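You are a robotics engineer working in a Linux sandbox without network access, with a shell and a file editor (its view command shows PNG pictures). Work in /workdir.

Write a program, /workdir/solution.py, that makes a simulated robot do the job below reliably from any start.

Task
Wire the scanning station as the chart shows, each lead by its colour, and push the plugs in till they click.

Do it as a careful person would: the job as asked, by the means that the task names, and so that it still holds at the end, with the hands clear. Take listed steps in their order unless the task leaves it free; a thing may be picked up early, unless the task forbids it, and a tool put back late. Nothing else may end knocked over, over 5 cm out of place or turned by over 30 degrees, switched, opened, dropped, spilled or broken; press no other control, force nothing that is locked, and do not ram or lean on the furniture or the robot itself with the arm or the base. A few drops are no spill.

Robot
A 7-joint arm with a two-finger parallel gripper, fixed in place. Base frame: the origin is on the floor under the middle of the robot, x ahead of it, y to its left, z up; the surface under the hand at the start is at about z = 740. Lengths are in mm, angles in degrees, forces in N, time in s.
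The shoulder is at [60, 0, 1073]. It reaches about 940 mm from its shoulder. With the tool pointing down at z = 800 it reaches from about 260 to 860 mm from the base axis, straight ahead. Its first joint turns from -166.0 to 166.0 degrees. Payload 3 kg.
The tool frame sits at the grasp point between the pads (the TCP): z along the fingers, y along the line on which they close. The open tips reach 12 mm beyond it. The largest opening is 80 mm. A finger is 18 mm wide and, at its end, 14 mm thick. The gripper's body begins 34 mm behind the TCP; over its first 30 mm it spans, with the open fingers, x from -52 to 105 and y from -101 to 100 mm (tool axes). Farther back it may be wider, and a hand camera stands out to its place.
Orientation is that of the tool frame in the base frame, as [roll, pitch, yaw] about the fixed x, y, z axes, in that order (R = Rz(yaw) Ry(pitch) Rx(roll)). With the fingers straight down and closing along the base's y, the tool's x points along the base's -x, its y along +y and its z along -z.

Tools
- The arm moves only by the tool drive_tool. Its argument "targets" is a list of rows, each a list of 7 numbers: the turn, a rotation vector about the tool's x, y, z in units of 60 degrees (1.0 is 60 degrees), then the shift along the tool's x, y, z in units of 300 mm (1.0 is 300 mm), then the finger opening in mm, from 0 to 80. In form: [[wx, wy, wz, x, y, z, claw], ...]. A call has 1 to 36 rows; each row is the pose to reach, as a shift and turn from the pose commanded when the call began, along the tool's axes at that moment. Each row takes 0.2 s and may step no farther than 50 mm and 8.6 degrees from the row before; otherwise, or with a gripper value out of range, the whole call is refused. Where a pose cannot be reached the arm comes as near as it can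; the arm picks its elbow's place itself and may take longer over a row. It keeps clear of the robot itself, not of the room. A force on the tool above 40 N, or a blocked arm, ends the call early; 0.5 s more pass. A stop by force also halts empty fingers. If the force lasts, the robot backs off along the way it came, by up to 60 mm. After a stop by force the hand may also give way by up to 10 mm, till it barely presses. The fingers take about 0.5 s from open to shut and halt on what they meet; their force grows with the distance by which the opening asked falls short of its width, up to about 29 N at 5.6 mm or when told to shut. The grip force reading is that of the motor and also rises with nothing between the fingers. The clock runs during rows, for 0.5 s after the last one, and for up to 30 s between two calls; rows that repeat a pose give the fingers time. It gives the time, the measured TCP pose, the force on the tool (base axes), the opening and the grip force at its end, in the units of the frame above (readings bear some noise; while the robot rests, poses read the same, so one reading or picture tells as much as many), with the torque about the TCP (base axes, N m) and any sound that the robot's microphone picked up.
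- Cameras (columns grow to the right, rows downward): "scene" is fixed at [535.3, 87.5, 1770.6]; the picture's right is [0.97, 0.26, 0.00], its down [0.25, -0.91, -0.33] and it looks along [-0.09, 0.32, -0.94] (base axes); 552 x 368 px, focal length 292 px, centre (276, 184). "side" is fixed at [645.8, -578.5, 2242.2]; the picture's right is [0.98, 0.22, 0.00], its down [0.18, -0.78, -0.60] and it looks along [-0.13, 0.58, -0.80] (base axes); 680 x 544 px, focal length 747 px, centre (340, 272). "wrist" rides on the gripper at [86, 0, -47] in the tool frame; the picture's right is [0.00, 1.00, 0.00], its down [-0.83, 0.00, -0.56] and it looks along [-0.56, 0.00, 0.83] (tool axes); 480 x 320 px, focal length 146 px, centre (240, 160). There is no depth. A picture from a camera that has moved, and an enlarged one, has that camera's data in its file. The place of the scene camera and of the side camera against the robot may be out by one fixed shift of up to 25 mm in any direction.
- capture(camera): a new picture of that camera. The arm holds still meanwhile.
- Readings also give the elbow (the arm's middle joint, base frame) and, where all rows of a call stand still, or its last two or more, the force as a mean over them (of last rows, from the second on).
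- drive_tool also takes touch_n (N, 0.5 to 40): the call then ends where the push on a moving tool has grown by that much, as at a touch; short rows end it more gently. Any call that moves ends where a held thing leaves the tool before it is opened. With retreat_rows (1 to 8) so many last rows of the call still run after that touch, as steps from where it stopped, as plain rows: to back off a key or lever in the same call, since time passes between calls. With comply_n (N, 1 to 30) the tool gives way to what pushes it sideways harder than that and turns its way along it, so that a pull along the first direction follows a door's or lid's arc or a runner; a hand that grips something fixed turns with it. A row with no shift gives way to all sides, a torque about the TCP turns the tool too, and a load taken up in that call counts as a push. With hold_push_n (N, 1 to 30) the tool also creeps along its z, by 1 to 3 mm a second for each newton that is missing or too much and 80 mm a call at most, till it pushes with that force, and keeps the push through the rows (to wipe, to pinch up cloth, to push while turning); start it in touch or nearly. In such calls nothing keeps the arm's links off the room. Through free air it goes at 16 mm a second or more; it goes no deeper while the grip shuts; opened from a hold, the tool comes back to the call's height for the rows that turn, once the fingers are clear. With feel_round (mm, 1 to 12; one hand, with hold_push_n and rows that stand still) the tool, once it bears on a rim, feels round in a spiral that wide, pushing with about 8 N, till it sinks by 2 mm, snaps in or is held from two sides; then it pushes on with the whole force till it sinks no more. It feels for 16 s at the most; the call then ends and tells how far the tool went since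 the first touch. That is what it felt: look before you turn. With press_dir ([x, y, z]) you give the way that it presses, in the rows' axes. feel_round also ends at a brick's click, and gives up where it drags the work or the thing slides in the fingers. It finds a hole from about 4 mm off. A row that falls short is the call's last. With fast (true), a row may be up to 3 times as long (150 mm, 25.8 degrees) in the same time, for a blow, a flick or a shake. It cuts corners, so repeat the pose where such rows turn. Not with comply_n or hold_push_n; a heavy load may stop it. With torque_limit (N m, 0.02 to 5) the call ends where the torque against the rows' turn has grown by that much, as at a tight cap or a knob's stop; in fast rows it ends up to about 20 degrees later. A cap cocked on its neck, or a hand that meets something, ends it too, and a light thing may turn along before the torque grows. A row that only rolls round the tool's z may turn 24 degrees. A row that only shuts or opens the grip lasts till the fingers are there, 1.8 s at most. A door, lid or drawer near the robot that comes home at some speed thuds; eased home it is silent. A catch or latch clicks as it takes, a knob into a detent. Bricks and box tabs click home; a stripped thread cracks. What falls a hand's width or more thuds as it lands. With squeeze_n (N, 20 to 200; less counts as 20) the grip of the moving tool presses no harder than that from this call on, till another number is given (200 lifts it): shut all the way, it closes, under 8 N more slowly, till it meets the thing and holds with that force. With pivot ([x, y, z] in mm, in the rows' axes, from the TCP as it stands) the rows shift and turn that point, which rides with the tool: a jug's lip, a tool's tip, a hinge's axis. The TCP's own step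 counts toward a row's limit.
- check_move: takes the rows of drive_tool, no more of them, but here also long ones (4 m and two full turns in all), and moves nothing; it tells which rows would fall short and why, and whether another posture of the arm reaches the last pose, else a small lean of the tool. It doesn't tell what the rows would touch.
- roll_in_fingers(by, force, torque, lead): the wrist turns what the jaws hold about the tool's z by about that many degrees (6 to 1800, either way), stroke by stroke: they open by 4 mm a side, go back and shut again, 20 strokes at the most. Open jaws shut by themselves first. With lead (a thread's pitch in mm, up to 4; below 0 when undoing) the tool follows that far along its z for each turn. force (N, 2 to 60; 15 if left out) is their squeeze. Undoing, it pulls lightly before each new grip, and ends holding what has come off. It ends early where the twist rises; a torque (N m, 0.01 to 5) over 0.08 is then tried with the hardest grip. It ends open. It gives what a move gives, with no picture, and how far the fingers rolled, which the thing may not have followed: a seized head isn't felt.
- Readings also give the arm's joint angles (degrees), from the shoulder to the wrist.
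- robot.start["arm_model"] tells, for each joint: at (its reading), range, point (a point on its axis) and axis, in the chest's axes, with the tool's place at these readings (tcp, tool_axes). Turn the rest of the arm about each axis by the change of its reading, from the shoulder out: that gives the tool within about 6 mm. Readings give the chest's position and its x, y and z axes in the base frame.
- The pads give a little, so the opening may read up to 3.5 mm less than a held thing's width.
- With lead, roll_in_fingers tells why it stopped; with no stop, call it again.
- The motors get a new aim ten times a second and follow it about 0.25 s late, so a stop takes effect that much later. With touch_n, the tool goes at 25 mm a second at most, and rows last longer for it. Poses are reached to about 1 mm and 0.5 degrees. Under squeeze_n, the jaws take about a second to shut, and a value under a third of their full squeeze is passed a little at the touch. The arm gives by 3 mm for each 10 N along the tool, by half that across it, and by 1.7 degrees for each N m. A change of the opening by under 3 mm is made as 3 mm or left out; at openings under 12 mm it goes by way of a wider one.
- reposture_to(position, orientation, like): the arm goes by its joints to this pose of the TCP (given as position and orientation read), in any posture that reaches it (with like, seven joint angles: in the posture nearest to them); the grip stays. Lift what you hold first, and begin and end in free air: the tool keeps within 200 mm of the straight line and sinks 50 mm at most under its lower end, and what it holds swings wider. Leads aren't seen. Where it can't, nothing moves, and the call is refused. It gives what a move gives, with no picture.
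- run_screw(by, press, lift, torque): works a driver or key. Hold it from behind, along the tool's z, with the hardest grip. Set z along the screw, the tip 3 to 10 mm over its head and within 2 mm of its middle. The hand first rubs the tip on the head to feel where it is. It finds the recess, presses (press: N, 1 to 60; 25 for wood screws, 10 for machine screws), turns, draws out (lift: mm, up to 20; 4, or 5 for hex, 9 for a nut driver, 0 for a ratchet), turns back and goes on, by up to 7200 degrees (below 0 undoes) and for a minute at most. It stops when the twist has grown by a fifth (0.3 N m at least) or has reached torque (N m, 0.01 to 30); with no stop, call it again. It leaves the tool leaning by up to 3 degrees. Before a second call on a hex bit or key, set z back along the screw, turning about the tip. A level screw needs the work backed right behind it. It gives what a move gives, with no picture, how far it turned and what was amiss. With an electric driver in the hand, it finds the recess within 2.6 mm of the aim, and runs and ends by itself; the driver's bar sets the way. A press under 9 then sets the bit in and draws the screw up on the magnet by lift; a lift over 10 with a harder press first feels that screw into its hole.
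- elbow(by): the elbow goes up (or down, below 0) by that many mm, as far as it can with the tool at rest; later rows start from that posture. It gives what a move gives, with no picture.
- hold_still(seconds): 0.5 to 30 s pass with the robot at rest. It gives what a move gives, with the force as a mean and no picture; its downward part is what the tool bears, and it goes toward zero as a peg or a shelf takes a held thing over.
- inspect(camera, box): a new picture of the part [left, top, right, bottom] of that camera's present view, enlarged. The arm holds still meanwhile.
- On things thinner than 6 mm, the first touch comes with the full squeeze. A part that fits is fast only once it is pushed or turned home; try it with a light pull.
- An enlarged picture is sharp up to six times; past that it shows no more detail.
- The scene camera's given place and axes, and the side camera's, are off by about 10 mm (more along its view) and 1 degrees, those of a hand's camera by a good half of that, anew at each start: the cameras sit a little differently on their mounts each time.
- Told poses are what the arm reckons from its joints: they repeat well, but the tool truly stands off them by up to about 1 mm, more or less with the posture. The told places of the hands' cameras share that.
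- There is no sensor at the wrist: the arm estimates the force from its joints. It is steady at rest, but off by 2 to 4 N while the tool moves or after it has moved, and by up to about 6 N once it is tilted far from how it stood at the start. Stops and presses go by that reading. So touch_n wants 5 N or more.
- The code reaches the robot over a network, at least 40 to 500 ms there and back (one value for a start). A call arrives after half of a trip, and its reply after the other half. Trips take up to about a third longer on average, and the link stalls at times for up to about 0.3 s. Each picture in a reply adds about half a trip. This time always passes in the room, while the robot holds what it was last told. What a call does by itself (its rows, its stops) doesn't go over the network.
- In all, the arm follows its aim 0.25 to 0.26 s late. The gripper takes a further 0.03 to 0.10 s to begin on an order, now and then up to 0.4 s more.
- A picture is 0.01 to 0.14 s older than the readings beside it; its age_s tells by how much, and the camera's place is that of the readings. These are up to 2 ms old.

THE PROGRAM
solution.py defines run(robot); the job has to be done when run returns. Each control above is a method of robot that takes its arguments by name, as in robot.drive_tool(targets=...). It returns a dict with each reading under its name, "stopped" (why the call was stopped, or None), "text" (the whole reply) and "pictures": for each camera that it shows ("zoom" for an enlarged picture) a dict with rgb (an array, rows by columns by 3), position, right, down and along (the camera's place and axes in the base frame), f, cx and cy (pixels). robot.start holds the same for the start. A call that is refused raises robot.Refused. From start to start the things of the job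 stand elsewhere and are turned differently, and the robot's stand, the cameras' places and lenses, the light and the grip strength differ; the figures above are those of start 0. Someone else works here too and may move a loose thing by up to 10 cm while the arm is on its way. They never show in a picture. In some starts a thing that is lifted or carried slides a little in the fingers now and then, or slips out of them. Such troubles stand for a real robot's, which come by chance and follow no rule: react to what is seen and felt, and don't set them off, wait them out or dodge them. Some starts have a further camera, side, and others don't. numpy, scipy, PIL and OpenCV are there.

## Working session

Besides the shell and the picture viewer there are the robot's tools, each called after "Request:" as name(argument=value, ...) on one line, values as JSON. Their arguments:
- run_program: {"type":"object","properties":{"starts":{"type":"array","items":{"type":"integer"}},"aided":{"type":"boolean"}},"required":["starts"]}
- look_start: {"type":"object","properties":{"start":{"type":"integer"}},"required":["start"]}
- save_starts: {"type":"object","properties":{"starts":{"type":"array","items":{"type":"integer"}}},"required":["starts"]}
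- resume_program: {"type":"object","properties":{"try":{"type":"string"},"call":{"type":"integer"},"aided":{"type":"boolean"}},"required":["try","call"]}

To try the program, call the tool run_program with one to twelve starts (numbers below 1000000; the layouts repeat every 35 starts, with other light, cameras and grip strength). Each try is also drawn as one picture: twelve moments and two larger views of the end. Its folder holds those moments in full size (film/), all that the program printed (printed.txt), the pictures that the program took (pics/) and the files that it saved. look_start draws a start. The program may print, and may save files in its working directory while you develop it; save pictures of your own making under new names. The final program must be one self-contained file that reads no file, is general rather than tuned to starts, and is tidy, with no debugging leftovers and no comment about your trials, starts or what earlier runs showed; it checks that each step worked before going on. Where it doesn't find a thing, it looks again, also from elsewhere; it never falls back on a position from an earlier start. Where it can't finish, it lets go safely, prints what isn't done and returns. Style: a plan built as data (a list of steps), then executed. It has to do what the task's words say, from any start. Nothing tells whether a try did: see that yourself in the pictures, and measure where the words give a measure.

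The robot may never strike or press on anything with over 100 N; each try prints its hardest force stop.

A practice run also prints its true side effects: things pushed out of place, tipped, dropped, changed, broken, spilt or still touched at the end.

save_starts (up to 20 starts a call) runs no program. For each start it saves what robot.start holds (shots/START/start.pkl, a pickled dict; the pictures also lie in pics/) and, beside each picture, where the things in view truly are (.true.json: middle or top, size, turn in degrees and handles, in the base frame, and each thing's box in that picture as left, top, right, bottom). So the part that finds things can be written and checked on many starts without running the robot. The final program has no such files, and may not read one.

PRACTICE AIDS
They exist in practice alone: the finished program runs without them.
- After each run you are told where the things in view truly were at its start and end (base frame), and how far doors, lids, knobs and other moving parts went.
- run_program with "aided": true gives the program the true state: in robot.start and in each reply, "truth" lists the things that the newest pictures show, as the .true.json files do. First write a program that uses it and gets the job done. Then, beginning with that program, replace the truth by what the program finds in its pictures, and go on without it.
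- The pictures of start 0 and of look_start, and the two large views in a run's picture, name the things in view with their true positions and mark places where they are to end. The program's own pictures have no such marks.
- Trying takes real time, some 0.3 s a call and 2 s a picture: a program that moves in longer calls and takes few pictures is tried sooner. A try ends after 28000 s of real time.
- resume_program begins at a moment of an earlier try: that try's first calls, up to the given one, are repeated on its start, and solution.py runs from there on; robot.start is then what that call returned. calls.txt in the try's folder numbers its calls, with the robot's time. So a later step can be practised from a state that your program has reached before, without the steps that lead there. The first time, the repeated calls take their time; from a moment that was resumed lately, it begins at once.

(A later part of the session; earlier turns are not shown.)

```bash
cd /workdir; cat src/d_hand.py src/e_plan.py
```

```text
# ---------------------------------------------------------------- handling a plug

Grip = namedtuple("Grip", "position heading lean opening slide")   # slide: come down so far behind
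Site = namedtuple("Site", "plug obstacles neighbours")

HAND_OUTLINE = np.array([[x, y, -34] for x in (-27, 27) for y in range(-100, 101, 20)]
                        + [[x, y, z] for x, z in ((-52, -46), (105, -34)) for y in (-45, 0, 45)]
                        + [[x, y, 12] for x in (-10, 10) for y in (-32, 32)], float)
LEANS = (0, 7, 14)
LANE = -220.0


def clear_of_devices(position, heading, lean):
    x, y, z = (position + HAND_OUTLINE @ tool_axes(heading, lean).T).T
    return bool(np.all((x < -5) | (x < 40) & (beside_devices(y, 6) | (z > DEVICE_HEIGHT + 3))))


def within_room(arm, position, heading, lean):
    return arm.can_reach(position, heading, lean) and clear_of_devices(position, heading, lean)


def choose_grip(arm, site, leans, failed, backwards=False):
    """The grip that keeps the fingers clearest of other things, or None if there is no room for one."""
    plug = site.plug
    along = bearing(plug.axes[:, 0])
    bottom = max(0.0, plug.position[2] - height_of(plug) / 2 - 1.5)
    middle = plug.position - 2 * toward(along)
    choices = []
    for lean, skew, slide, margin in itertools.product(
            leans, (0, -10, 10, -20, 20, -30, 30), (0, 10, 20, 30), (6, 10, 14, 22)):
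        heading = along + skew + 180 * backwards
        opening = width_of(plug) + margin + 0.45 * abs(skew)

        def zones(points):
            u, v, _ = ((points - middle) @ turn(UP * heading)).T
            return abs(u + slide) < 11, (u > -slide - 11) & (u < 11), abs(v) < opening / 2, abs(v) < opening / 2 + 15

        _, swept, _, abreast = zones(site.neighbours)
        if np.sum(swept & abreast) > 8 or (slide and (skew or backwards)):
            continue
        landing, swept, inside, abreast = zones(site.obstacles)
        tips = max(bottom + 2.5, 4.8 if np.sum(swept & abreast) > 8 else 0)
        position = middle * [1, 1, 0] + UP * (tips + 12 + 0.13 * lean)
        if not all(within_room(arm, position - back * toward(heading), heading, lean) for back in (0, slide)):
            continue
        weights = np.select([landing & inside, landing & abreast, swept & inside, swept & abreast], [3, 0.7, 0.8, 0.2])
        cost = (weights[site.obstacles[:, 2] > tips + 1].sum() + 0.3 * weights.sum() * (tips > bottom + 2.5)
                + lean + abs(skew) + 0.8 * slide + 0.8 * abs(margin - 14)
                + 80 * sum(abs(opening - old.opening) < 3 and slide == old.slide for old in failed))
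        choices.append((cost, Grip(position, heading, lean, opening, slide)))
    return min(choices, key=lambda choice: choice[0], default=(None, None))[1]


def choose_pinch(arm, survey, plug):
    """A grip on a free stretch of the cord behind a plug, or None."""
    cord = survey.cord(plug, 150)
    crowd = np.maximum(survey.others(plug.colour), survey.leads[plug.colour])
    choices = []
    for k, lean, backwards in itertools.product(range(4, len(cord) - 3), LEANS, (0, 1)):
        heading = bearing(cord[k - 3] - cord[k + 3]) + 180 * backwards
        position = cord[k] + UP * (13 + 0.13 * lean)
        if cord[k, 0] > BENCH_EDGE + 12 and within_room(arm, position, heading, lean):
            beside = np.delete(grid(cord[k], heading, 13, 28), np.s_[21:36], 0)
            cost = survey.at(crowd, beside).sum() + 3 * k + lean + 20 * backwards
            choices.append((cost, Grip(position, heading, lean, 24.0, 0)))
    return min(choices, key=lambda choice: choice[0], default=(None, None))[1]


class Hand:
    """Takes plugs up, carries them, lays them down and pushes them home."""

    def __init__(self, arm):
        self.arm = arm
        self.white = np.ones(3, np.float32)
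        self.held = None            # the plug between the fingers, in the tool's frame

    def rise(self, height=125.0):
        arm = self.arm
        if arm.target[2] < height - 1:
            arm.travel(arm.target * [1, 1, 0] + UP * height, arm.heading, arm.lean)

    def view_from_above(self, place, offset, half):
        """A picture of a box about a place, from a camera at about that offset from it."""
        arm = self.arm
        eye = place * [1, 1, 0] + offset
        lean = -12 if eye[0] < -165 else 0
        position = eye - tool_axes(0, lean) @ CAMERA_PLACE
        position[0] = min(position[0], -45)
        self.rise()
        arm.travel(arm.within_reach(position, 0, lean), 0, lean, opening=50)
        return paint(arm.look(box_corners(place, half)), self.white)

    def survey(self, aside=0.0):
        arm, views = self.arm, []
        self.rise()
        for y in sorted((340 + aside, aside, aside - 340), reverse=arm.target[1] > 0):
            arm.travel(arm.within_reach(vec(-110, y, 290), 0, -15), 0, -15, opening=50)
            views.append(arm.look(box_corners(vec(-160, y), vec(145, 225))))
        self.white = white_balance(views[1])
        return Survey([paint(view, self.white) for view in views])

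    def examine(self, guess):
        """Look closely at a spotted plug: its exact pose, and what stands round it."""
        views = [self.view_from_above(guess.position + UP * 6, offset, vec(45, 45, 12))
                 for offset in (vec(-85, 70, 230), vec(-85, -70, 230), vec(15, 0, 230))][::-1]
        quality, plug = measure_plug(views, guess)
        return Site(plug, obstacles_round(views, plug), neighbours_of(views[0], plug)) if quality > 0.45 else None

    def close_on(self, grip, width, thing):
        arm = self.arm
        landing = grip.position - grip.slide * toward(grip.heading)
        arm.travel(landing * [1, 1, 0] + UP * 110, grip.heading, grip.lean, grip.opening)
        arm.travel(landing + UP * 45, grip.heading, grip.lean)
        if arm.go(landing + UP * 18, step=10, touch_n=9):
            arm.go(landing, step=2.5, touch_n=9)
        if grip.slide and arm.position[2] < landing[2] + 2.5:
            arm.go(grip.position, step=5, touch_n=9)
        if np.linalg.norm(arm.position - grip.position) > 3:
            raise Setback(f"something kept the fingers from the {thing}")
        arm.go(opening=0, rest=2)
        if not -3.5 < arm.gap - width < 1.0:
            arm.go(opening=grip.opening, rest=2)
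            raise Setback(f"the fingers did not close on the {thing} alone")

    def tug(self, colour, pinch, place):
        """Pinch a cord and draw it to a place, so that its plug trails out of a tight spot."""
        arm = self.arm
        self.close_on(pinch, CORD_WIDTH, f"{colour} cord")
        for goal in (arm.target + UP * 12, place + UP * 26, place + UP * 16):
            if not arm.go(goal, step=10, touch_n=8):
                break
        self.let_go()

    def take(self, plug, grip):
        arm = self.arm
        self.close_on(grip, width_of(plug), f"{plug.colour} plug")
        along = plug.axes[:, 0] @ toward(grip.heading)
        pitch = math.degrees(math.asin(plug.axes[2, 0]))
        axes = turn(UP * (grip.heading + 180 * (along < 0))) @ turn([0, -pitch * (abs(pitch) > 2.5), 0])
        middle = plug.position.copy()
        middle[2] = max(middle[2] - 1, height_of(plug) / 2)
        self.held = plug._replace(position=(middle - arm.position) @ arm.axes * [1, 0, 1], axes=arm.axes.T @ axes)

    def carry(self, position, heading=None, lean=None, step=25.0, limit=11):
        arm = self.arm
        heading = None if heading is None else arm.nearest_heading(heading, position)
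        arrived = arm.go(position, heading, lean, step=step, touch_n=limit)
        if arm.gap < 6:
            colour, self.held = self.held.colour, None
            raise Setback(f"the {colour} plug slipped out of the fingers")
        if not arrived:
            raise Setback(f"the {self.held.colour} lead caught on something")

    def lift(self, height):
        """Draw the plug back a little, out from under whatever lies on its tip, and raise it."""
        arm = self.arm
        back = -12 * arm.axes @ self.held.axes[:, 0] * [1, 1, 0]
        if not clear_of_devices(arm.target + back, arm.heading, arm.lean):
            back = np.zeros(3)
        self.carry(arm.target + back + UP * 4)
        self.carry(arm.target * [1, 1, 0] + UP * height)

    def review(self):
        """Look at the held plug, and note where it now sits between the fingers."""
        arm = self.arm
        guess = self.held._replace(position=arm.position + arm.axes @ self.held.position,
                                   axes=arm.axes @ self.held.axes)
        view = paint(arm.look(box_corners(guess.position, vec(22, 22, 13))), self.white)
        quality, plug = fit_plug([view], guess, (1, 1, 1, 0.7, 2, 0.7), (2, 1.5, 1, 0.7))
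        slipped = fit_plug([view], guess, (4, 1, 4, 0.7, 10, 0.7), (6, 4, 3, 2, 1.2, 0.7))
        if slipped[0] > quality + (0.12 if guess.colour == "black" else 0.02):
            quality, plug = slipped
        if quality > 0.45:
            self.held = plug._replace(position=(plug.position - arm.position) @ arm.axes * [1, 0, 1],
                                      axes=arm.axes.T @ plug.axes)

    def level_lean(self):
        """The lean at which the held plug lies level."""
        tip = self.held.axes[:, 0]
        return math.degrees(math.atan2(tip[2], abs(tip[0])))

    def let_go(self):
        arm = self.arm
        arm.go(opening=arm.gap + 13, rest=2)
        self.held = None
        arm.go(arm.target + UP * 30, step=10, touch_n=11)

    def lower(self):
        """Set the held plug down where the hand is."""
        arm = self.arm
        lean = float(np.clip(self.level_lean(), -10, 14))
        below = -(tool_axes(0, lean) @ self.held.position)[2] + max(PLUGS[self.held.colour][:2]) / 2
        floor = arm.target * [1, 1, 0] + UP * max(below, 14.5 + 0.13 * abs(lean))
        if arm.go(floor + UP * 12, lean=lean, step=10, touch_n=8):
            arm.go(floor, step=2.5, touch_n=8)
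        self.let_go()

    def lay_down(self, place):
        """Lay the held plug at a place, its tip toward the devices."""
        self.carry(place + UP * self.arm.target[2], 0 if self.held.axes[0, 0] < 0 else 180)
        self.lower()

    def tip_over(self, place, way):
        """Roll the held plug past its edge just above a place, and let it settle on its flat side."""
        arm = self.arm
        self.carry(place + UP * 62, 0 if self.held.axes[0, 0] < 0 else 180, 0)
        if arm.go(roll=45 * way, touch_n=11):
            arm.go(opening=45, roll=45 * way, rest=3)
            self.held = None
            arm.go(arm.target - 45 * arm.axes[:, 2], roll=45 * way, step=15)

    def press(self, seat, tip):
        """Feel for the socket and push the held plug in; tell whether it clicked."""
        arm = self.arm
        arm.sounds.clear()
        arm.go(rest=3, hold_push_n=25, feel_round=5, press_dir=(arm.axes.T @ vec(1, 0)).tolist())
        if not arm.sounds and arm.position[0] > seat[0] - tip + 2.5 and arm.gap > 6:
            arm.go(arm.target + vec(16, 0), step=2, touch_n=30)
        return any("snap" in sound or "click" in sound for sound in arm.sounds)

    def plug_in(self, name):
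        """From in front of a socket and above it: push the held plug home and let go."""
        arm, tip = self.arm, PLUGS[self.held.colour].tip
        for _ in range(2):
            self.review()
            lean = self.level_lean()
            front = self.held.position + HALF_BODY * self.held.axes[:, 0]
            seat = socket_place(name) - tool_axes(0, lean) @ front
            if not (-10 < lean < 22 and seat[0] < -11 and arm.can_reach(seat, 0, lean)):
                raise Setback(f"the {self.held.colour} plug sits badly in the fingers")
            self.carry(seat - vec(tip + 14, 0), 0, lean, step=10)
            self.carry(seat - vec(tip + 3, 0), step=10)
            if self.press(seat, tip):
                self.let_go()
                return
            self.carry(arm.target - vec(tip + 8, 0), step=3, limit=35)
            self.carry(seat - vec(tip + 20, 0), step=5)
        raise Setback(f"the {self.held.colour} plug did not click into {name}")


# ---------------------------------------------------------------- the job

Park = namedtuple("Park", "colour side beyond")             # side: 1 left, -1 right
Connect = namedtuple("Connect", "colour socket side lane_end", defaults=[None])

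# Blue and black have the longest way to go and would end under the other cords, so they wait
# at the ends of the bench and come last, along a lane in front of what is plugged in by then.
PLAN = [
    Park("blue", 1, 395),
    Park("black", -1, 395),
    Connect("red", "printer POWER", 1),
    Connect("red", "supply ONE", 1),
    Connect("green", "printer DATA", 1),
    Connect("green", "computer PRINT", 1),
    Connect("yellow", "reader DATA", -1),
    Connect("yellow", "computer READ", -1),
    Connect("blue", "scale DATA", -1, lane_end=-230),
    Connect("blue", "computer WEIGH", -1),
    Connect("black", "supply TWO", 1, lane_end=320),
    Connect("black", "computer POWER", 1),
]
CONNECTIONS = [step for step in PLAN if isinstance(step, Connect)]
ATTEMPTS, ROUNDS = 8, 3


class Job:
    def __init__(self, arm):
        self.arm, self.hand = arm, Hand(arm)
        self.filled = {}            # socket: colour
        self.settled = set()        # leads that are not shifted for the sake of others
        self.survey = None
        self.current = False        # whether nothing was touched since the survey
        self.taken = None           # the latest plug taken up, as it lay
        self.failures, self.failed_grips, self.phantoms = 0, [], []
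        self.ways = itertools.cycle((1, -1))

    def look_over(self):
        if not self.current:
            self.survey = self.hand.survey((0, 0, 90, -90)[self.failures % 4])
            self.current = True

    def loose(self, colour, side):
        """The loose plugs of a lead in the latest survey, the one farthest to that side first."""
        plugs = [plug for plug in self.survey.plugs(colour)
                 if all(np.linalg.norm(plug.position - place) > 10 for place in self.phantoms)]
        plugs = plugs[:2 - list(self.filled.values()).count(colour)]
        return sorted(plugs, key=lambda plug: -side * plug.position[1])

    def foremost(self, colour, side):
        """How far to that side the farther plug of a lead lies."""
        return max(side * plug.position[1] for plug in self.survey.plugs(colour)[:2])

    def free_place(self, wish, plug, usable=lambda place: True):
        neighbours = [other for other in self.loose(plug.colour, 1)
                      if np.linalg.norm(other.position - plug.position) > 15]
        return self.survey.clearing(wish, plug.colour, neighbours,
                                    lambda place: self.arm.can_reach(place, 0, -3) and usable(place))

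    def tug(self, plug):
        pinch = choose_pinch(self.arm, self.survey, plug)
        if pinch is not None:
            slack = np.linalg.norm(pinch.position - plug.position)
            wish = plug.position + (slack + 50) * toward(bearing(pinch.position - plug.position))
            place = self.free_place(wish, plug, lambda place: np.linalg.norm(place - plug.position) > slack + 40
                                    and within_room(self.arm, place + UP * 16, pinch.heading, pinch.lean))
            self.hand.tug(plug.colour, pinch, place)

    def pick_up(self, guess, leans=LEANS, flat=False):
        """Take a plug from behind; one that can't be taken so is first brought to a better place."""
        arm, hand, failed = self.arm, self.hand, self.failed_grips
        self.current = False
        site = hand.examine(guess)
        if site is None:
            self.phantoms.append(guess.position)
            raise Setback(f"the {guess.colour} plug is not where it was seen")
        plug = site.plug
        proper = choose_grip(arm, site, leans, failed)
        grip = proper or choose_grip(arm, site, LEANS, failed) or choose_grip(arm, site, LEANS, failed, backwards=True)
        if grip is None or len(failed) >= 2:
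            failed.clear()
            self.tug(plug)
            raise Setback(f"the hand had no room to take the {plug.colour} plug")
        failed.append(grip)
        hand.take(plug, grip)
        failed.clear()
        self.taken = plug
        if not proper or (flat and plug.on_side):
            place = self.free_place(vec(-180, 0.9 * plug.position[1]), plug, lambda place: place[0] < -140)
            hand.lift(50)
            if plug.on_side:
                hand.tip_over(place, next(self.ways))
            else:
                hand.lay_down(place)
            raise Setback(f"the {plug.colour} plug lay awkwardly")

    def asides(self, step):
        """Steps that shift leads off this one, where the two would hook together."""
        if step.colour in self.settled:
            return []
        self.settled.add(step.colour)
        steps = []
        for other in PLUGS:
            if other not in self.settled and self.survey.lies_on(other, step.colour):
                ahead = self.foremost(other, -step.side) < -self.foremost(step.colour, step.side)
                away = step.side if ahead else -step.side
                reach = self.survey.extent(step.colour, away) if ahead else self.foremost(step.colour, away)
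                excess = reach + self.survey.extent(other, -away)
                if excess > 15:
                    steps.append(Park(other, away, min(excess + 50, 220) - self.foremost(other, -away)))
        return steps

    def park(self, step):
        """Lay both plugs of a lead beyond a line to one side, the outer one first."""
        def short_of(limit):
            return [plug for plug in self.loose(step.colour, step.side) if step.side * plug.position[1] < limit]

        for _ in range(3):
            if not short_of(step.beyond):
                break
            both = len(short_of(step.beyond + 60)) == len(self.loose(step.colour, step.side))
            limit = step.beyond + 60 * both
            plug = short_of(limit)[0]
            place = self.free_place(vec(-140, step.side * (limit + 30 + 10 * both)), plug,
                                    lambda place: step.side * place[1] > limit + 12)
            self.pick_up(plug)
            self.hand.lift(45)
            self.hand.lay_down(place)
            self.look_over()
        if short_of(step.beyond) or (len(self.loose(step.colour, step.side)) < 2 and self.failures < 3):
            raise Setback(f"the {step.colour} lead may still be in the way")

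    def connect(self, step):
        arm, hand, socket = self.arm, self.hand, socket_place(step.socket)
        partner = next(other.socket for other in CONNECTIONS if other.colour == step.colour and other != step)
        plugs = self.loose(step.colour, np.sign(socket[1] - SOCKETS[partner].y))
        if not plugs:
            self.phantoms.clear()
            raise Setback(f"no loose {step.colour} plug is in sight")
        leans = [lean for lean in LEANS if arm.can_reach(socket - vec(12, 0), 0, lean - 2)] or LEANS[-1:]
        self.pick_up(plugs[self.failures // 4 % len(plugs)], leans, flat=True)
        way = socket[1] - arm.target[1]
        height = 85.0 if self.filled else 60.0
        if step.lane_end and abs(way) > 340 and partner not in self.filled:
            hand.lift(40)
            hand.carry(vec(LANE, arm.target[1] + math.copysign(70, way), 40), math.copysign(35, way))
            hand.carry(vec(LANE, step.lane_end, 40), math.copysign(65, way))
            hand.carry(vec(LANE + 40, (socket[1] + step.lane_end) / 2, height), math.copysign(20, way))
        else:
            hand.lift(height)
            if abs(wrap(arm.heading)) > 45:
                hand.carry(vec(min(arm.target[0], -130), arm.target[1] + way / 3, height), 0)
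        hand.carry(vec(-62, socket[1], height), 0)
        hand.plug_in(step.socket)
        self.filled[step.socket] = step.colour

    def recover(self):
        """After a setback: lay down what the hand holds, and take the hand up."""
        arm, hand = self.arm, self.hand
        self.current = False
        if hand.held is not None:
            try:
                place = self.free_place(arm.target * [1, 1, 0], self.taken)
                hand.carry(vec(min(arm.target[0], -70), arm.target[1], max(arm.target[2], 70)))
                hand.lay_down(place)
            except Setback:
                if hand.held is not None:
                    hand.lower()
        elif arm.target[2] < 80:
            arm.go(opening=max(arm.gap, 26), rest=1)
        arm.go(arm.target * [1, 1, 0] + UP * max(arm.target[2], 125))

    def attempt(self, step):
        self.failed_grips, self.phantoms = [], []
        for self.failures in range(ATTEMPTS):
            try:
                self.look_over()
                for aside in self.asides(step):
                    self.attempt(aside)
                    self.look_over()
                return self.park(step) if isinstance(step, Park) else self.connect(step)
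            except Setback as setback:
                print(f"Trying again: {setback}.")
                self.recover()

    def seated(self, name, colour):
        """Look whether a plug of this colour sits in a socket, right up to its shoulder."""
        home = Plug(colour, socket_place(name) - vec(HALF_BODY, 0), np.eye(3), False)
        views = []
        for aside, needed in ((0, 0.65), (-70, 0.5), (70, 0.4)):
            views.append(self.hand.view_from_above(home.position, vec(-125, aside, 240), vec(28, 24, 10)))
            quality, plug = fit_plug(views, home, (5, 1.5, 0.7, 1, 2, 2), (6, 4, 3, 2, 1.2, 0.8))
            if quality > needed and plug.position[0] > home.position[0] - 2:
                return True
        return False

    def execute(self):
        steps = PLAN
        for _ in range(ROUNDS):
            for step in steps:
                self.attempt(step)
            for name in SOCKETS:
                if name in self.filled and not self.seated(name, self.filled[name]):
                    print(f"The plug in {name} has come loose.")
                    del self.filled[name]
            steps = self.undone()
            if not steps:
                return

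    def undone(self):
        return [step for step in CONNECTIONS if step.socket not in self.filled]


def run(robot):
    arm = Arm(robot)
    job = Job(arm)
    try:
        find_station(arm)
        job.execute()
        job.hand.rise(220)
    except (Setback, robot.Refused) as trouble:
        print(f"Stopped: {trouble}.")
        job.recover()
    missing = [f"{step.colour} to {step.socket}" for step in job.undone()]
    print("Not done: " + ", ".join(missing) if missing else "All ten plugs are home.")
```

```bash
cd /workdir; cat src/z_dev.py src/dv.py src/ed.py src/z_resume.py src/x2.py src/t10.py; cat lg.sh sv.py pp.py firsts.py; ls runs
```

```text
# ---- development logging (not part of the final file)
import pickle as _pk, functools as _ft
_LOG=open('dev.log','w'); _S={'n':0,'arm':None,'k':0}
def _log(*a): print(f"[{_S['n']}|{_S['arm'].reply['clock']:.0f}]",*a,file=_LOG,flush=True)
def _r(x,n=1): return np.round(np.asarray(x,float),n).tolist()
def _pl(p): return f"{p.colour} {_r(p.position)} hd={bearing(p.axes[:,0]):.0f} pitch={math.degrees(math.asin(p.axes[2,0])):.1f} roll={math.degrees(math.asin(p.axes[2,1])):.1f} side={int(p.on_side)}"
def _wrap(owner,name,after=None,before=None):
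    f=owner[name] if isinstance(owner,dict) else getattr(owner,name)
    def g(*a,**k):
        if before: before(*a,**k)
        r=f(*a,**k)
        if after: after(r,*a,**k)
        return r
    if isinstance(owner,dict): owner[name]=g
    else: setattr(owner,name,g)
class _Proxy:
    def __init__(s,r): s._r=r; s.start=r.start; s.Refused=r.Refused
    def __getattr__(s,n):
        def call(**k):
            r=getattr(s._r,n)(**k); _S['n']+=1
            if r.get('truth') and r.get('pictures') and n!='drive_tool': _S['truth']=r['truth']
            if n=='drive_tool' and (r['stopped'] and 'feel_round' not in k): _log('  stop:',r['stopped'][:90],_r(r['wrist_force']),r['finger_gap'],_r(_S['arm'].frame.T@(r['position']-_S['arm'].origin)))
            if r.get('heard') and r['heard']!='snap': _log('  heard',r['heard'])
            if 'feel_round' in k: _log('  feel:',(r['stopped'] or '')[18:60],r.get('heard'),_r(_S['arm'].frame.T@r.get('the tool went since the first touch',[0,0,0])))
            return r
        return call
def _true(colour,near):
    arm=_S['arm']; T=[t for t in _S.get('truth',[]) if t['name']==colour+' plug']
    if not T: return ''
    t=min(T,key=lambda t:np.linalg.norm(arm.frame.T@(t['centre']-arm.origin)-near)); hd=t['yaw']+90-bearing(arm.frame[:,0])
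    return f" TRUE {_r(arm.frame.T@(t['centre']-arm.origin)+toward(hd)*(t['size'][2]/2-PLUGS[colour].tip-15))} hd={wrap(hd):.0f} tilt={t['tilt']}"
def _ortho(r,self,*a):
    V=r.views; k=np.argmin([abs(r.floor[...,1]-v.eye[1]) for v in V],0)
    im=np.choose(k[...,None],[v.sample(v.rgb,r.floor+UP*4,0.) for v in V]).transpose(1,0,2)[::-1,::-1]
    cv2.imwrite(f"sv{_S['n']:04d}.jpg",im[...,::-1].astype(np.uint8))
def _dump(tag,*objs): _pk.dump(objs,open(f"{tag}{_S['n']:04d}.dat",'wb'))
def _raw(views): return [(v.picture,v.eye,v.axes) for v in views]
_wrap(Arm,'__init__',after=lambda r,s,*a:_S.update(arm=s))
_wrap(globals(),'find_row',after=lambda r,v:_log('row',round(r[0],2),None if r[1] is None else _r(r[1],0),r[2]))
_wrap(globals(),'fit_station',after=lambda r,arm,*a:_log('station',r,_r(arm.origin),round(bearing(arm.frame[:,0]),2),_r(arm.mount,2)))
_wrap(Hand,'survey',after=_ortho)
_wrap(Job,'attempt',before=lambda s,st:_log('==',*st))
_wrap(Hand,'lay_down',before=lambda s,w:_log('move',s.held.colour,'->',_r(w[:2],0)))
_wrap(Hand,'tug',before=lambda s,c,g,w:_log('TUG',c,_r(g.position,0),round(g.heading),'->',_r(w[:2],0)))
_wrap(Hand,'tip_over',before=lambda s,w,k:_log('TIP',_r(w[:2],0),k))
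_wrap(Setback,'__init__',before=lambda s,*a:_log('SETBACK',*a,'gap',_S['arm'].gap))
_wrap(globals(),'measure_plug',after=lambda r,V,g:(_log(f'seen q={r[0]:.2f}',_pl(r[1]),_true(g.colour,r[1].position)),r[0]<.7 and _dump('ex',_raw(V),tuple(g))))
_wrap(globals(),'choose_grip',after=lambda g,arm,p,*a,**k:_log('grip',g and f"skew={wrap(g.heading-bearing(p.plug.axes[:,0])):.0f} lean={g.lean} open={g.opening:.0f} slide={g.slide} z={g.position[2]:.1f}"))
_wrap(Hand,'take',after=lambda r,s,*a:_log('took',_r(s.held.position),round(s.level_lean(),1)))
_wrap(globals(),'fit_plug',after=lambda r,V,g,*a:_S.update(fit=_S.get('fit',[])[-3:]+[(r,V,g)]))
def _rev(r,s):
    F=_S['fit'][-2:]; _dump('held',_raw(F[0][1]),tuple(F[0][2]),s.white,_S.get('truth'),s.arm.frame,s.arm.origin,s.arm.position,s.arm.axes)
    _log('review q',[round(f[0][0],2) for f in F],'held',_r(s.held.position),round(s.level_lean(),1),'at',_r(s.arm.position+s.arm.axes@s.held.position),_true(s.held.colour,s.arm.position))
_wrap(Hand,'review',after=_rev)
_wrap(Arm,'go',after=lambda r,s,*a,**k:k.get('opening')==0 and _log('  closed',s.gap,s.reply['grasp_force']))
_wrap(Hand,'press',after=lambda r,s,seat,tip:_log('press',r,_r(s.arm.position-seat),s.arm.gap))
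def _seat(r,s,name,c):
    (q,p),V,g=_S['fit'][-1]; _log('seated',name,r,f'q={q:.2f}',_r(p.position-g.position),_true(c,g.position))
    if q<.6: _dump('seat',_raw(V),tuple(g),s.hand.white)
_wrap(Job,'seated',after=_seat)
_run=run
def run(robot): _run(_Proxy(robot))
import pickle,sys,glob,types
sys.path.insert(0,'/workdir')
from mont import mont
def load_code(parts):
    m=types.ModuleType('sol'); src=''.join(open('/workdir/src/'+p).read() for p in parts)
    exec(compile(src,'sol','exec'),m.__dict__); return m
def L(f): return pickle.load(open(f,'rb'))
class FakeArm:
    def __init__(s,d): s.frame,s.origin,s.mount=d['frame'],d['origin'],d['mount']
import json,re,os,ast,cv2,numpy as np
PARTS=['a_head.py','b_station.py','c_vision.py','d_hand.py','e_plan.py']
class Run:
    def __init__(s,name,m):
        s.m=m; s.dir=f'/workdir/runs/{name}/'; s.log=open(s.dir+'dev.log').read()
        o,h,c=re.findall(r'station \d+ (\[.*?\]) (\S+) (\[.*?\])',s.log)[-1]
        s.origin=np.array(ast.literal_eval(o)); s.frame=m.turn(m.UP*float(h)); s.mount=np.array(ast.literal_eval(c))
        s.pics=sorted((int(os.path.basename(f).split('_')[0]),f) for f in glob.glob(s.dir+'pics/*.json') if 'zoom' in f or 'wrist' in f)
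        calls=[int(l.split()[0]) for l in open(s.dir+'calls.txt') if 'inspect' in l or 'capture' in l]; fs=[f for n,f in s.pics if n>0]
        assert len(calls)==len(fs),(len(calls),len(fs)); s.pics=list(zip(calls,fs))
        s.surveys=sorted(int(f[-8:-4]) for f in glob.glob(s.dir+'sv*.jpg'))
    def views(s,n,k=3):
        out=[]
        for _,f in [p for p in s.pics if p[0]<=n][-k:]:
            p={a:np.array(b) if isinstance(b,list) else b for a,b in json.load(open(f)).items()}; p['rgb']=cv2.imread(f[:-5]+'.png')[:,:,::-1]
            out.append(s.m.View(p,s))
        return out
    def white(s,n): return s.m.white_balance(s.views(max(k for k in s.surveys if k<=n))[1])
    def painted(s,n,k=3): w=s.white(n); return [s.m.paint(v,w) for v in s.views(n,k)]
    def survey(s,n): return s.m.Survey(s.painted(n))
def sub(f,a,b):
    s=open(f).read(); assert s.count(a)==1,(f,s.count(a),a); open(f,'w').write(s.replace(a,b))
def between(f,a,b,new):
    s=open(f).read(); i=s.index(a); j=s.index(b,i+1) if b else len(s); open(f,'w').write(s[:i]+new+s[j:])


def _resume(robot,origin,heading,mount):
    robot=_Proxy(robot); robot.start=dict(robot.start,pictures={'wrist':dict(rgb=np.zeros((320,480,3)),f=145.6,cx=240,cy=160)})
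    arm=Arm(robot); arm.origin=np.array(origin); arm.frame=turn(UP*heading); arm.mount=np.array(mount)
    return arm,Job(arm)

def run(robot):
    robot=_Proxy(robot); arm=Arm(robot); job=Job(arm)
    find_station(arm); job.look_over()
    for c in PLUGS:
        for p in job.survey.plugs(c): _log(_pl(p))
from dv import *
import pickle
m=load_code(PARTS)
names=sorted((os.path.basename(d) for d in glob.glob('/workdir/runs/01[4678]_*')),key=lambda n:int(n.split('start')[1])%35)
C=pickle.load(open('/workdir/plugs.dat','rb')); order=['blue','red','green','yellow','black']
for n in names:
    R=Run(n,m); S=R.survey(R.surveys[0]); S.found={c:[m.Plug(*p) for p in v] for c,v in C[n].items()}
    J=m.Job(None); J.survey=S; out=[]; S.debug=[]
    def rec(st):
        for a in J.asides(st): rec(a); out.append(f'{st.colour}:{a.colour},{a.side:.0f},{a.beyond-a.side*J.loose(a.colour,a.side)[-1].position[1]:.0f}')
    for st in m.PLAN: rec(st)
    t=''
    for a,b in zip(order,order[1:]):
        S.debug=[]; S.lies_on(a,b)
        if S.debug: t+=f' {a[:3]}/{b[:3]} '+' '.join(f'{x}:{y}' for _,x,y in S.debug)
    print(int(n.split('start')[1])%35,t,out or '')
#!/bin/bash
# condensed log: only what is out of the ordinary
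for d in "$@"; do echo "#### $d"; python3 - "$d" <<'P'
import sys,re
L=open(f'/workdir/runs/{sys.argv[1]}/dev.log').read().splitlines(); step=''; shown=False
def out(l):
    global shown
    if not shown and step: print(step); shown=True
    print('  ',l[:170])
for i,l in enumerate(L):
    b=l.split('] ',1)[1]
    if b.startswith('=='): step=l; shown=False
    elif b.startswith('row'): (float(b.split()[1])<.75) and out(l)
    elif b.startswith('station'): (int(b.split()[1])<26) and out(l)
    elif b.startswith('seen'):
        q=float(re.search(r'q=(\S+)',b)[1]); p=float(re.search(r'pitch=(\S+)',b)[1]); r=float(re.search(r'roll=(\S+)',b)[1])
        if q<.75 or abs(p)>5 or abs(r)>8 or 'side=1' in b: out(l)
    elif b.startswith('grip'):
        if 'slide=0' not in b or 'None' in b: out(l)
    elif b.startswith('review'):
        q=max(eval(re.search(r'q (\[.*?\])',b)[1])); h=eval(re.search(r'held (\[.*?\])',b)[1]); le=float(b.split('] ')[2].split()[0])
        if q<.55 or h[2]>13 or le<-6: out(l)
    elif b.startswith('press'): ('False' in b) and out(l)
    elif b.startswith('  feel'): ('snap' not in b) and out(l)
    elif b.startswith('seated'): ('False' in b or float(re.search(r'q=(\S+)',b)[1])<.66) and out(l)
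    elif b.startswith('took') or b.startswith('  closed'): pass
    elif b.startswith('move'): (b.split()[1] not in step) and out(l)
    else: out(l)
print('  end',L[-1][:12])
P
done
import sys,glob,cv2,numpy as np
from mont import mont
# sv.py rundir cols scale [indices or call numbers]
D=sys.argv[1]; cols=int(sys.argv[2]); sc=float(sys.argv[3]); fs=sorted(glob.glob(f'runs/{D}/sv*.jpg'))
if len(sys.argv)>4:
    if ':' in sys.argv[4]: a,b=map(int,sys.argv[4].split(':')); fs=[f for f in fs if a<=int(f[-8:-4])<=b]
    else: fs=[f for f in fs if str(int(f[-8:-4])) in sys.argv[4:]]
ims=[]
for f in fs:
    im=cv2.resize(cv2.imread(f)[:,:,::-1],None,fx=sc,fy=sc,interpolation=cv2.INTER_AREA).copy(); im[-2:]=255; im[:,-2:]=255
    cv2.putText(im,f[-8:-4],(3,14),0,.5,(255,0,255),1); ims.append(im)
mont(ims,cols,'v/s.png')
import sys,glob,os,cv2
from mont import mont
# pp.py run scale cols call... : pictures the program took at these calls (or the nearest before)
D=f'runs/{sys.argv[1]}/'; sc=float(sys.argv[2]); cols=int(sys.argv[3])
fs=[f for n,f in sorted((int(os.path.basename(f).split('_')[0]),f) for f in glob.glob(D+'pics/*.png') if 'zoom' in f or 'wrist' in f) if n>0]
calls=[int(l.split()[0]) for l in open(D+'calls.txt') if 'inspect' in l or 'capture' in l][-len(fs):]
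ims=[]
for c in map(int,sys.argv[4:]):
    k=max(i for i,n in enumerate(calls) if n<=c); im=cv2.resize(cv2.imread(fs[k])[:,:,::-1],None,fx=sc,fy=sc).copy(); cv2.putText(im,str(calls[k]),(3,14),0,.5,(255,0,255),1); ims.append(im)
mont(ims,cols,'v/s.png')
import sys,glob,cv2,numpy as np
from mont import mont
# firsts.py index runs...  : one survey per run
k=int(sys.argv[1]); ims=[]
for D in sys.argv[2:]:
    fs=sorted(glob.glob(f'{D}/sv*.jpg'))
    if not fs: print('none',D); continue
    im=cv2.resize(cv2.imread(fs[k])[:,:,::-1],None,fx=.6,fy=.6,interpolation=cv2.INTER_AREA).copy(); im[-2:]=255; im[:,-2:]=255
    cv2.putText(im,D.split('start')[-1]+' '+fs[k][-8:-4],(3,14),0,.5,(255,0,255),1); ims.append(im)
mont(ims,2,'v/s.png')
002_start1
004_start0
005_start0
006_start0
007_start0
008_start0
009_start0
009_start2
009_start8
010_start0
011_start0
012_start2
012_start28
012_start8
013_start0
014_start2
014_start28
014_start8
015_start28
016_start36
016_start38
016_start39
016_start40
016_start41
016_start42
016_start44
016_start45
016_start46
016_start47
016_start48
016_start49
017_start50
017_start51
017_start52
017_start53
017_start54
017_start55
017_start56
017_start57
017_start58
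017_start59
018_start60
018_start61
018_start62
018_start64
018_start65
018_start66
018_start67
018_start68
018_start69
019_start28
020_start100
020_start71
020_start75
020_start77
020_start79
020_start82
020_start85
020_start87
020_start91
020_start92
020_start95
020_start98
```

View /workdir/start0/pics/000_side.png

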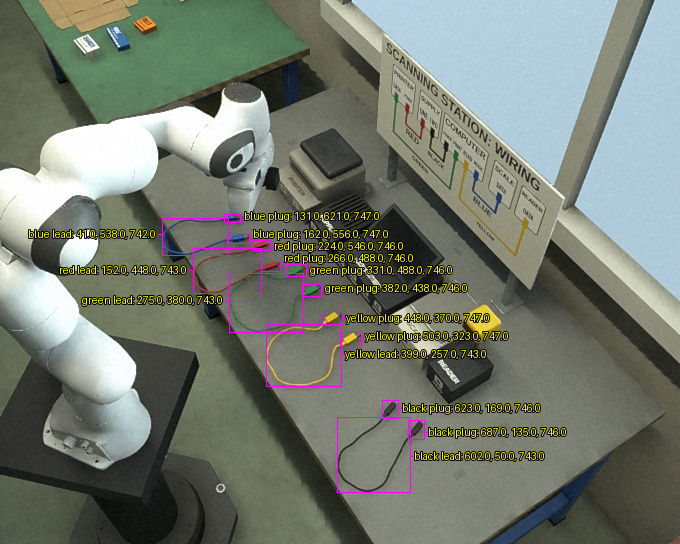

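```bash
cd /workdir; ./lg.sh 020_start95 020_start82 020_start87 | cut -c1-175
```

```text
#### 020_start95
[199|334] == green computer PRINT 1 None
   [212|348] grip None
   [212|348] grip None
   [212|348] grip None
   [212|348] TUG green [-168.0, -13.0, 13.0] -36 -> [-208.0, 30.0]
   [222|366] SETBACK the hand had no room to take the green plug gap 17.8
   [236|382] grip None
   [236|382] grip None
   [236|382] grip None
   [236|382] TUG green [-203.0, 24.0, 13.0] -24 -> [-238.0, 65.0]
   [246|399] SETBACK the hand had no room to take the green plug gap 17.8
   [260|416] grip None
   [260|416] grip None
   [260|416] grip None
   [260|416] TUG green [-227.0, 56.0, 13.0] -11 -> [-238.0, 115.0]
   [270|434] SETBACK the hand had no room to take the green plug gap 17.8
   [284|450] grip None
   [284|450] grip None
   [284|450] grip None
   [284|450] TUG green [-233.0, 104.0, 13.0] 3 -> [-238.0, 185.0]
   [294|468] SETBACK the hand had no room to take the green plug gap 17.6
   [308|486] seen q=0.50 green [-157.0, 179.1, 3.5] hd=-13 pitch=1.0 roll=-4.0 side=1  TRUE [-159.7, 178.3, 4.0] hd=-12 tilt=90
   [308|486] grip None
   [308|486] grip None
   [308|486] grip None
   [308|486] TUG green [-236.0, 172.0, 13.0] 8 -> [-233.0, 85.0]
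   [318|504] SETBACK the hand had no room to take the green plug gap 16.9
   [332|520] grip None
   [332|520] grip None
   [332|520] grip None
   [332|520] TUG green [-236.0, 91.0, 13.0] -4 -> [-238.0, 175.0]
   [342|538] SETBACK the hand had no room to take the green plug gap 16.9
   [356|557] grip None
   [356|557] grip None
   [356|557] grip None
   [356|557] TUG green [-238.0, 163.0, 13.0] 6 -> [-238.0, 70.0]
   [366|576] SETBACK the hand had no room to take the green plug gap 17.2
   [380|595] grip None
   [380|595] grip None
   [380|595] grip None
   [380|595] TUG green [-236.0, 80.0, 13.0] -5 -> [-238.0, 160.0]
   [390|614] SETBACK the hand had no room to take the green plug gap 17.6
[418|667] == yellow computer READ -1 None
   [431|683] seen q=0.80 yellow [-121.0, 78.6, 8.5] hd=37 pitch=-0.9 roll=2.5 side=1  TRUE [-122.7, 80.6, 6.0] hd=126 tilt=89
   [438|696] TIP [-198.0, 10.0] 1
   [442|705] SETBACK the yellow plug lay awkwardly gap 45.1
   [455|722] seen q=0.94 yellow [-171.0, 58.6, 8.1] hd=82 pitch=-6.2 roll=-0.9 side=0  TRUE [-173.3, 60.0, 6.0] hd=82 tilt=84
[470|758] == blue scale DATA -1 -230
   [495|822] review q [0.59, 0.77] held [-3.2, -0.0, 9.8] -9.4 at [-58.3, -216.0, 73.8]  TRUE [-60.4, -215.3, 72.0] hd=0 tilt=102
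[558|972] == black computer POWER 1 None
   [571|990] seen q=0.74 black [-137.0, -88.0, 7.4] hd=-71 pitch=-2.6 roll=8.3 side=0  TRUE [-140.2, -83.5, 6.0] hd=110 tilt=89
   [584|1016]   feel:  None [3.3, 0.2, 0.1]
   [585|1033]   stop: stopped in row 8: the force on the tool passed its limit at 40 N (the readings are from af [-4.6, -2.2, 4.7] 12.2 [-18.6, 53.6, 51.7]
[608|1058] == green computer PRINT 1 None
   [620|1072] seen q=0.64 green [-26.9, -108.8, 13.3] hd=-90 pitch=-16.0 roll=7.8 side=1  TRUE [-28.2, -106.2, 12.0] hd=-23 tilt=73
   [620|1072] grip None
   [620|1072] grip None
   [620|1072] grip None
   [620|1072] SETBACK the hand had no room to take the green plug gap 50.1
   [633|1090] seen q=0.67 green [-26.8, -108.9, 13.0] hd=-89 pitch=-17.0 roll=7.7 side=1  TRUE [-28.2, -106.2, 12.0] hd=-23 tilt=73
   [633|1090] grip None
   [633|1090] grip None
   [633|1090] grip None
   [633|1090] SETBACK the hand had no room to take the green plug gap 50.1
   [646|1109] seen q=0.63 green [-26.7, -108.9, 12.8] hd=-90 pitch=-17.3 roll=7.7 side=1  TRUE [-28.2, -106.2, 12.0] hd=-23 tilt=73
   [646|1109] grip None
   [646|1109] grip None
   [646|1109] grip None
   [646|1109] SETBACK the hand had no room to take the green plug gap 50.1
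   [659|1128] seen q=0.20 green [-27.2, -87.3, 15.1] hd=-92 pitch=2.9 roll=19.6 side=1  TRUE [-28.2, -106.2, 12.0] hd=-23 tilt=73
   [659|1128] SETBACK the green plug is not where it was seen gap 50.1
   [672|1146] seen q=0.62 green [-26.4, -109.2, 12.0] hd=-92 pitch=-11.6 roll=7.2 side=1  TRUE [-28.2, -106.2, 12.0] hd=-23 tilt=73
   [672|1146] grip None
   [672|1146] grip None
   [672|1146] grip None
   [672|1146] SETBACK the hand had no room to take the green plug gap 50.1
   [685|1162] seen q=0.63 green [-26.6, -109.2, 12.4] hd=-91 pitch=-13.6 roll=7.7 side=1  TRUE [-28.2, -106.2, 12.0] hd=-23 tilt=73
   [685|1162] grip None
   [685|1162] grip None
   [685|1162] grip None
   [685|1162] SETBACK the hand had no room to take the green plug gap 50.1
   [698|1179] seen q=0.66 green [-26.7, -108.9, 12.7] hd=-90 pitch=-16.9 roll=7.6 side=1  TRUE [-28.2, -106.2, 12.0] hd=-23 tilt=73
   [698|1179] grip None
   [698|1179] grip None
   [698|1179] grip None
   [698|1179] SETBACK the hand had no room to take the green plug gap 50.1
   [705|1188] SETBACK no loose green plug is in sight gap 50.1
[726|1205] == green computer PRINT 1 None
   [738|1219] seen q=0.66 green [-26.7, -109.1, 12.6] hd=-90 pitch=-16.8 roll=7.5 side=1  TRUE [-28.2, -106.2, 12.0] hd=-23 tilt=73
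   [738|1219] grip None
   [738|1219] grip None
   [738|1219] grip None
   [738|1219] SETBACK the hand had no room to take the green plug gap 50.1
   [751|1235] seen q=0.66 green [-26.7, -109.0, 12.8] hd=-90 pitch=-16.6 roll=7.4 side=1  TRUE [-28.2, -106.2, 12.0] hd=-23 tilt=73
   [751|1235] grip None
   [751|1235] grip None
   [751|1235] grip None
   [751|1235] SETBACK the hand had no room to take the green plug gap 50.1
   [764|1252] seen q=0.63 green [-26.2, -109.2, 11.8] hd=-91 pitch=-13.3 roll=7.5 side=1  TRUE [-28.2, -106.2, 12.0] hd=-23 tilt=73
   [764|1252] grip None
   [764|1252] grip None
   [764|1252] grip None
   [764|1252] SETBACK the hand had no room to take the green plug gap 50.1
   [771|1261] SETBACK no loose green plug is in sight gap 50.1
   [784|1275] seen q=0.63 green [-26.4, -109.0, 11.7] hd=-91 pitch=-13.3 roll=7.2 side=1  TRUE [-28.2, -106.2, 12.0] hd=-23 tilt=73
   [784|1275] grip None
   [784|1275] grip None
   [784|1275] grip None
   [784|1275] SETBACK the hand had no room to take the green plug gap 50.1
   [797|1293] seen q=0.65 green [-26.9, -109.0, 13.0] hd=-89 pitch=-16.8 roll=7.8 side=1  TRUE [-28.2, -106.2, 12.0] hd=-23 tilt=73
   [797|1293] grip None
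   [797|1293] grip None
   [797|1293] grip None
   [797|1293] SETBACK the hand had no room to take the green plug gap 50.1
   [810|1309] seen q=0.65 green [-26.7, -108.7, 12.8] hd=-89 pitch=-16.5 roll=7.8 side=1  TRUE [-28.2, -106.2, 12.0] hd=-23 tilt=73
   [810|1309] grip None
   [810|1309] grip None
   [810|1309] grip None
   [810|1309] SETBACK the hand had no room to take the green plug gap 50.1
   [817|1318] SETBACK no loose green plug is in sight gap 50.1
  end [838|1336] s
#### 020_start82
[75|116] == black -1 395
   [81|128] seen q=0.61 black [-59.4, -258.2, 7.3] hd=-11 pitch=-0.3 roll=-0.1 side=0  TRUE [-61.6, -258.8, 4.1] hd=-11 tilt=90
   [106|172] seen q=0.64 black [-104.0, -269.6, 9.3] hd=28 pitch=-0.6 roll=-4.4 side=0  TRUE [-106.3, -270.1, 4.1] hd=28 tilt=90
[172|289] == green printer DATA 1 None
   [185|305] seen q=0.86 green [-65.4, 195.0, 10.0] hd=40 pitch=-20.1 roll=-6.3 side=0  TRUE [-68.1, 194.3, 11.1] hd=43 tilt=68
   [197|328]   feel:  None [0.6, 9.1, 3.3]
   [197|340] press False [-9.0, 9.1, 2.3] 16.3
   [200|343] review q [0.33, 0.28] held [-0.1, -0.0, 2.7] 19.1 at [-39.0, 343.3, 45.8]  TRUE [-40.1, 342.5, 43.1] hd=0 tilt=71
   [203|345]   feel:  None [0.6, 5.1, 2.3]
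   [203|362] press False [-8.1, 14.1, 4.8] 16.3
   [205|365] SETBACK the green plug did not click into printer DATA gap 16.3
   [213|376]   heard pop, thud
   [224|393] seen q=0.64 green [-114.4, 339.7, 24.7] hd=58 pitch=24.5 roll=-3.1 side=0  TRUE [-118.1, 337.9, 21.1] hd=-170 tilt=117
   [230|404] SETBACK the fingers did not close on the green plug alone gap 31.4
   [244|422] seen q=0.78 green [-126.6, 322.1, 16.4] hd=52 pitch=6.7 roll=6.3 side=1  TRUE [-130.8, 320.0, 14.1] hd=173 tilt=104
   [251|435] TIP [-168.0, 295.0] 1
   [255|442] SETBACK the green plug lay awkwardly gap 45.4
[283|498] == green computer PRINT 1 None
   [296|513] seen q=0.71 green [-160.5, 263.5, 9.0] hd=-30 pitch=-2.3 roll=19.3 side=0  TRUE [-164.5, 264.0, 7.1] hd=148 tilt=90
   [296|513] grip skew=0 lean=0 open=31 slide=10 z=16.8
   [303|524] SETBACK the fingers did not close on the green plug alone gap 31.4
   [317|543] seen q=0.68 green [-158.9, 263.6, 12.0] hd=-32 pitch=1.2 roll=-16.6 side=0  TRUE [-163.8, 264.7, 7.1] hd=148 tilt=90
   [317|543] grip skew=0 lean=0 open=31 slide=30 z=19.0
   [324|555] SETBACK the fingers did not close on the green plug alone gap 31.4
   [338|572] seen q=0.72 green [-158.8, 264.0, 7.7] hd=-32 pitch=-2.4 roll=18.2 side=0  TRUE [-162.4, 264.8, 7.1] hd=147 tilt=90
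   [338|572] grip skew=0 lean=0 open=31 slide=20 z=16.8
   [338|572] TUG green [-191.0, 286.0, 13.0] -25 -> [-238.0, 245.0]
   [348|588] SETBACK the hand had no room to take the green plug gap 16.3
   [351|590]   heard thud
[520|951] == black computer POWER 1 None
   [559|1010] seated supply ONE False q=0.00 [0.0, 0.0, 0.0]  TRUE [-18.7, 266.9, 39.1] hd=3 tilt=93
[573|1020] == red supply ONE 1 None
   [585|1034] seen q=0.74 red [-44.2, -56.2, 9.6] hd=-53 pitch=-0.5 roll=4.3 side=0  TRUE [-45.8, -56.4, 5.1] hd=-54 tilt=90
   [585|1034] grip None
   [585|1034] grip None
   [585|1034] grip None
   [585|1034] TUG red [-82.0, 55.0, 15.0] -38 -> [-153.0, 170.0]
   [592|1044]   stop: stopped in row 3: the force on the tool changed by as much as was asked; the commanded pos [5.3, 2.0, -1.6] 3.2 [-87.7, 66.2, 28.2]
   [594|1050] SETBACK the hand had no room to take the red plug gap 16.3
   [608|1068] seen q=0.60 red [-50.5, -46.3, 9.2] hd=-49 pitch=1.0 roll=0.2 side=0  TRUE [-52.9, -46.5, 6.1] hd=-49 tilt=95
   [608|1068] grip None
   [608|1068] grip None
   [608|1068] grip None
   [608|1068] TUG red [-118.0, 91.0, 13.0] -50 -> [-158.0, 170.0]
   [615|1078]   stop: stopped in row 5: the force on the tool changed by as much as was asked; the commanded pos [4.0, -1.2, -0.4] 3.8 [-132.6, 120.3, 26.3]
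   [617|1084] SETBACK the hand had no room to take the red plug gap 16.6
   [634|1102]   stop: stopped in row 3: the force on the tool changed by as much as was asked; the commanded pos [-1.3, -2.9, 1.5] 35.5 [-46.1, -10.3, 49.5]
   [634|1104] SETBACK something kept the fingers from the red plug gap 35.5
   [651|1126]   heard pop
   [671|1160] seated printer POWER True q=0.57 [-1.2, -0.6, -2.7]  TRUE [-19.4, 267.6, 39.1] hd=2 tilt=93
   [683|1169] seated computer PRINT False q=0.00 [0.0, 0.0, 0.0]  TRUE [-86.1, 35.3, 4.1] hd=162 tilt=89
[691|1175] == green computer PRINT 1 None
   [715|1210]   feel:  None [3.6, 1.1, 0.2]
   [716|1228]   stop: stopped in row 8: the force on the tool passed its limit at 40 N (the readings are from af [-5.4, -7.2, 2.1] 16.0 [-11.2, 0.6, 52.9]
   [735|1248] seated computer POWER True q=0.55 [-1.5, -0.4, -0.4]  TRUE [-18.6, 51.9, 40.1] hd=0 tilt=89
  end [745|1255] s
#### 020_start87
[173|314] == green printer DATA 1 None
   [195|362] review q [0.37, 0.67] held [-0.1, 0.0, 14.0] -4.3 at [-60.3, 334.8, 72.1]  TRUE [-62.9, 334.8, 72.0] hd=0 tilt=110
   [195|362] SETBACK the green plug sits badly in the fingers gap 15.8
[228|420] == green computer PRINT 1 None
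   [241|436] grip None
   [241|436] grip None
   [241|436] grip None
   [241|436] TUG green [-89.0, -22.0, 13.0] -36 -> [-113.0, 55.0]
   [249|451]   stop: stopped in row 1: the force on the tool changed by as much as was asked; the commanded pos [2.3, 3.5, 0.3] 3.2 [-112.8, 54.9, 20.0]
   [251|456] SETBACK the hand had no room to take the green plug gap 16.0
   [265|475] seen q=0.91 green [-84.2, 13.3, 7.9] hd=-57 pitch=-11.2 roll=3.7 side=0  TRUE [-86.2, 11.1, 9.0] hd=-58 tilt=81
[279|511] == yellow reader DATA -1 None
   [301|554] review q [0.45, 0.71] held [-2.6, 0.0, 11.7] -15.7 at [-59.8, -338.5, 72.9]  TRUE [-60.6, -338.3, 72.0] hd=0 tilt=115
   [301|554] SETBACK the yellow plug sits badly in the fingers gap 15.2
   [305|560]   stop: stopped in row 5: the force on the tool changed by as much as was asked; the commanded pos [2.7, 1.5, 2.9] 15.2 [-87.8, -339.5, 24.7]
   [329|601] review q [0.49, 0.72] held [-3.1, 0.0, 11.8] -16.5 at [-59.9, -338.7, 73.3]  TRUE [-59.9, -339.1, 72.0] hd=1 tilt=117
   [329|601] SETBACK the yellow plug sits badly in the fingers gap 15.2
[420|793] == blue computer WEIGH -1 None
   [443|839] review q [0.22, 0.66] held [-1.4, 0.0, 15.3] -14.3 at [-61.4, -104.2, 70.1]  TRUE [-62.1, -105.0, 69.0] hd=0 tilt=114
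   [443|839] SETBACK the blue plug sits badly in the fingers gap 14.8
[507|994] == black computer POWER 1 None
   [546|1061] seated supply TWO True q=0.64 [-0.2, -0.2, 0.0]  TRUE [-16.7, 125.5, 42.0] hd=1 tilt=89
   [550|1064] seated computer POWER True q=0.62 [-0.4, 0.1, -0.4]  TRUE [-16.7, 50.6, 41.0] hd=0 tilt=92
  end [560|1073] s
```

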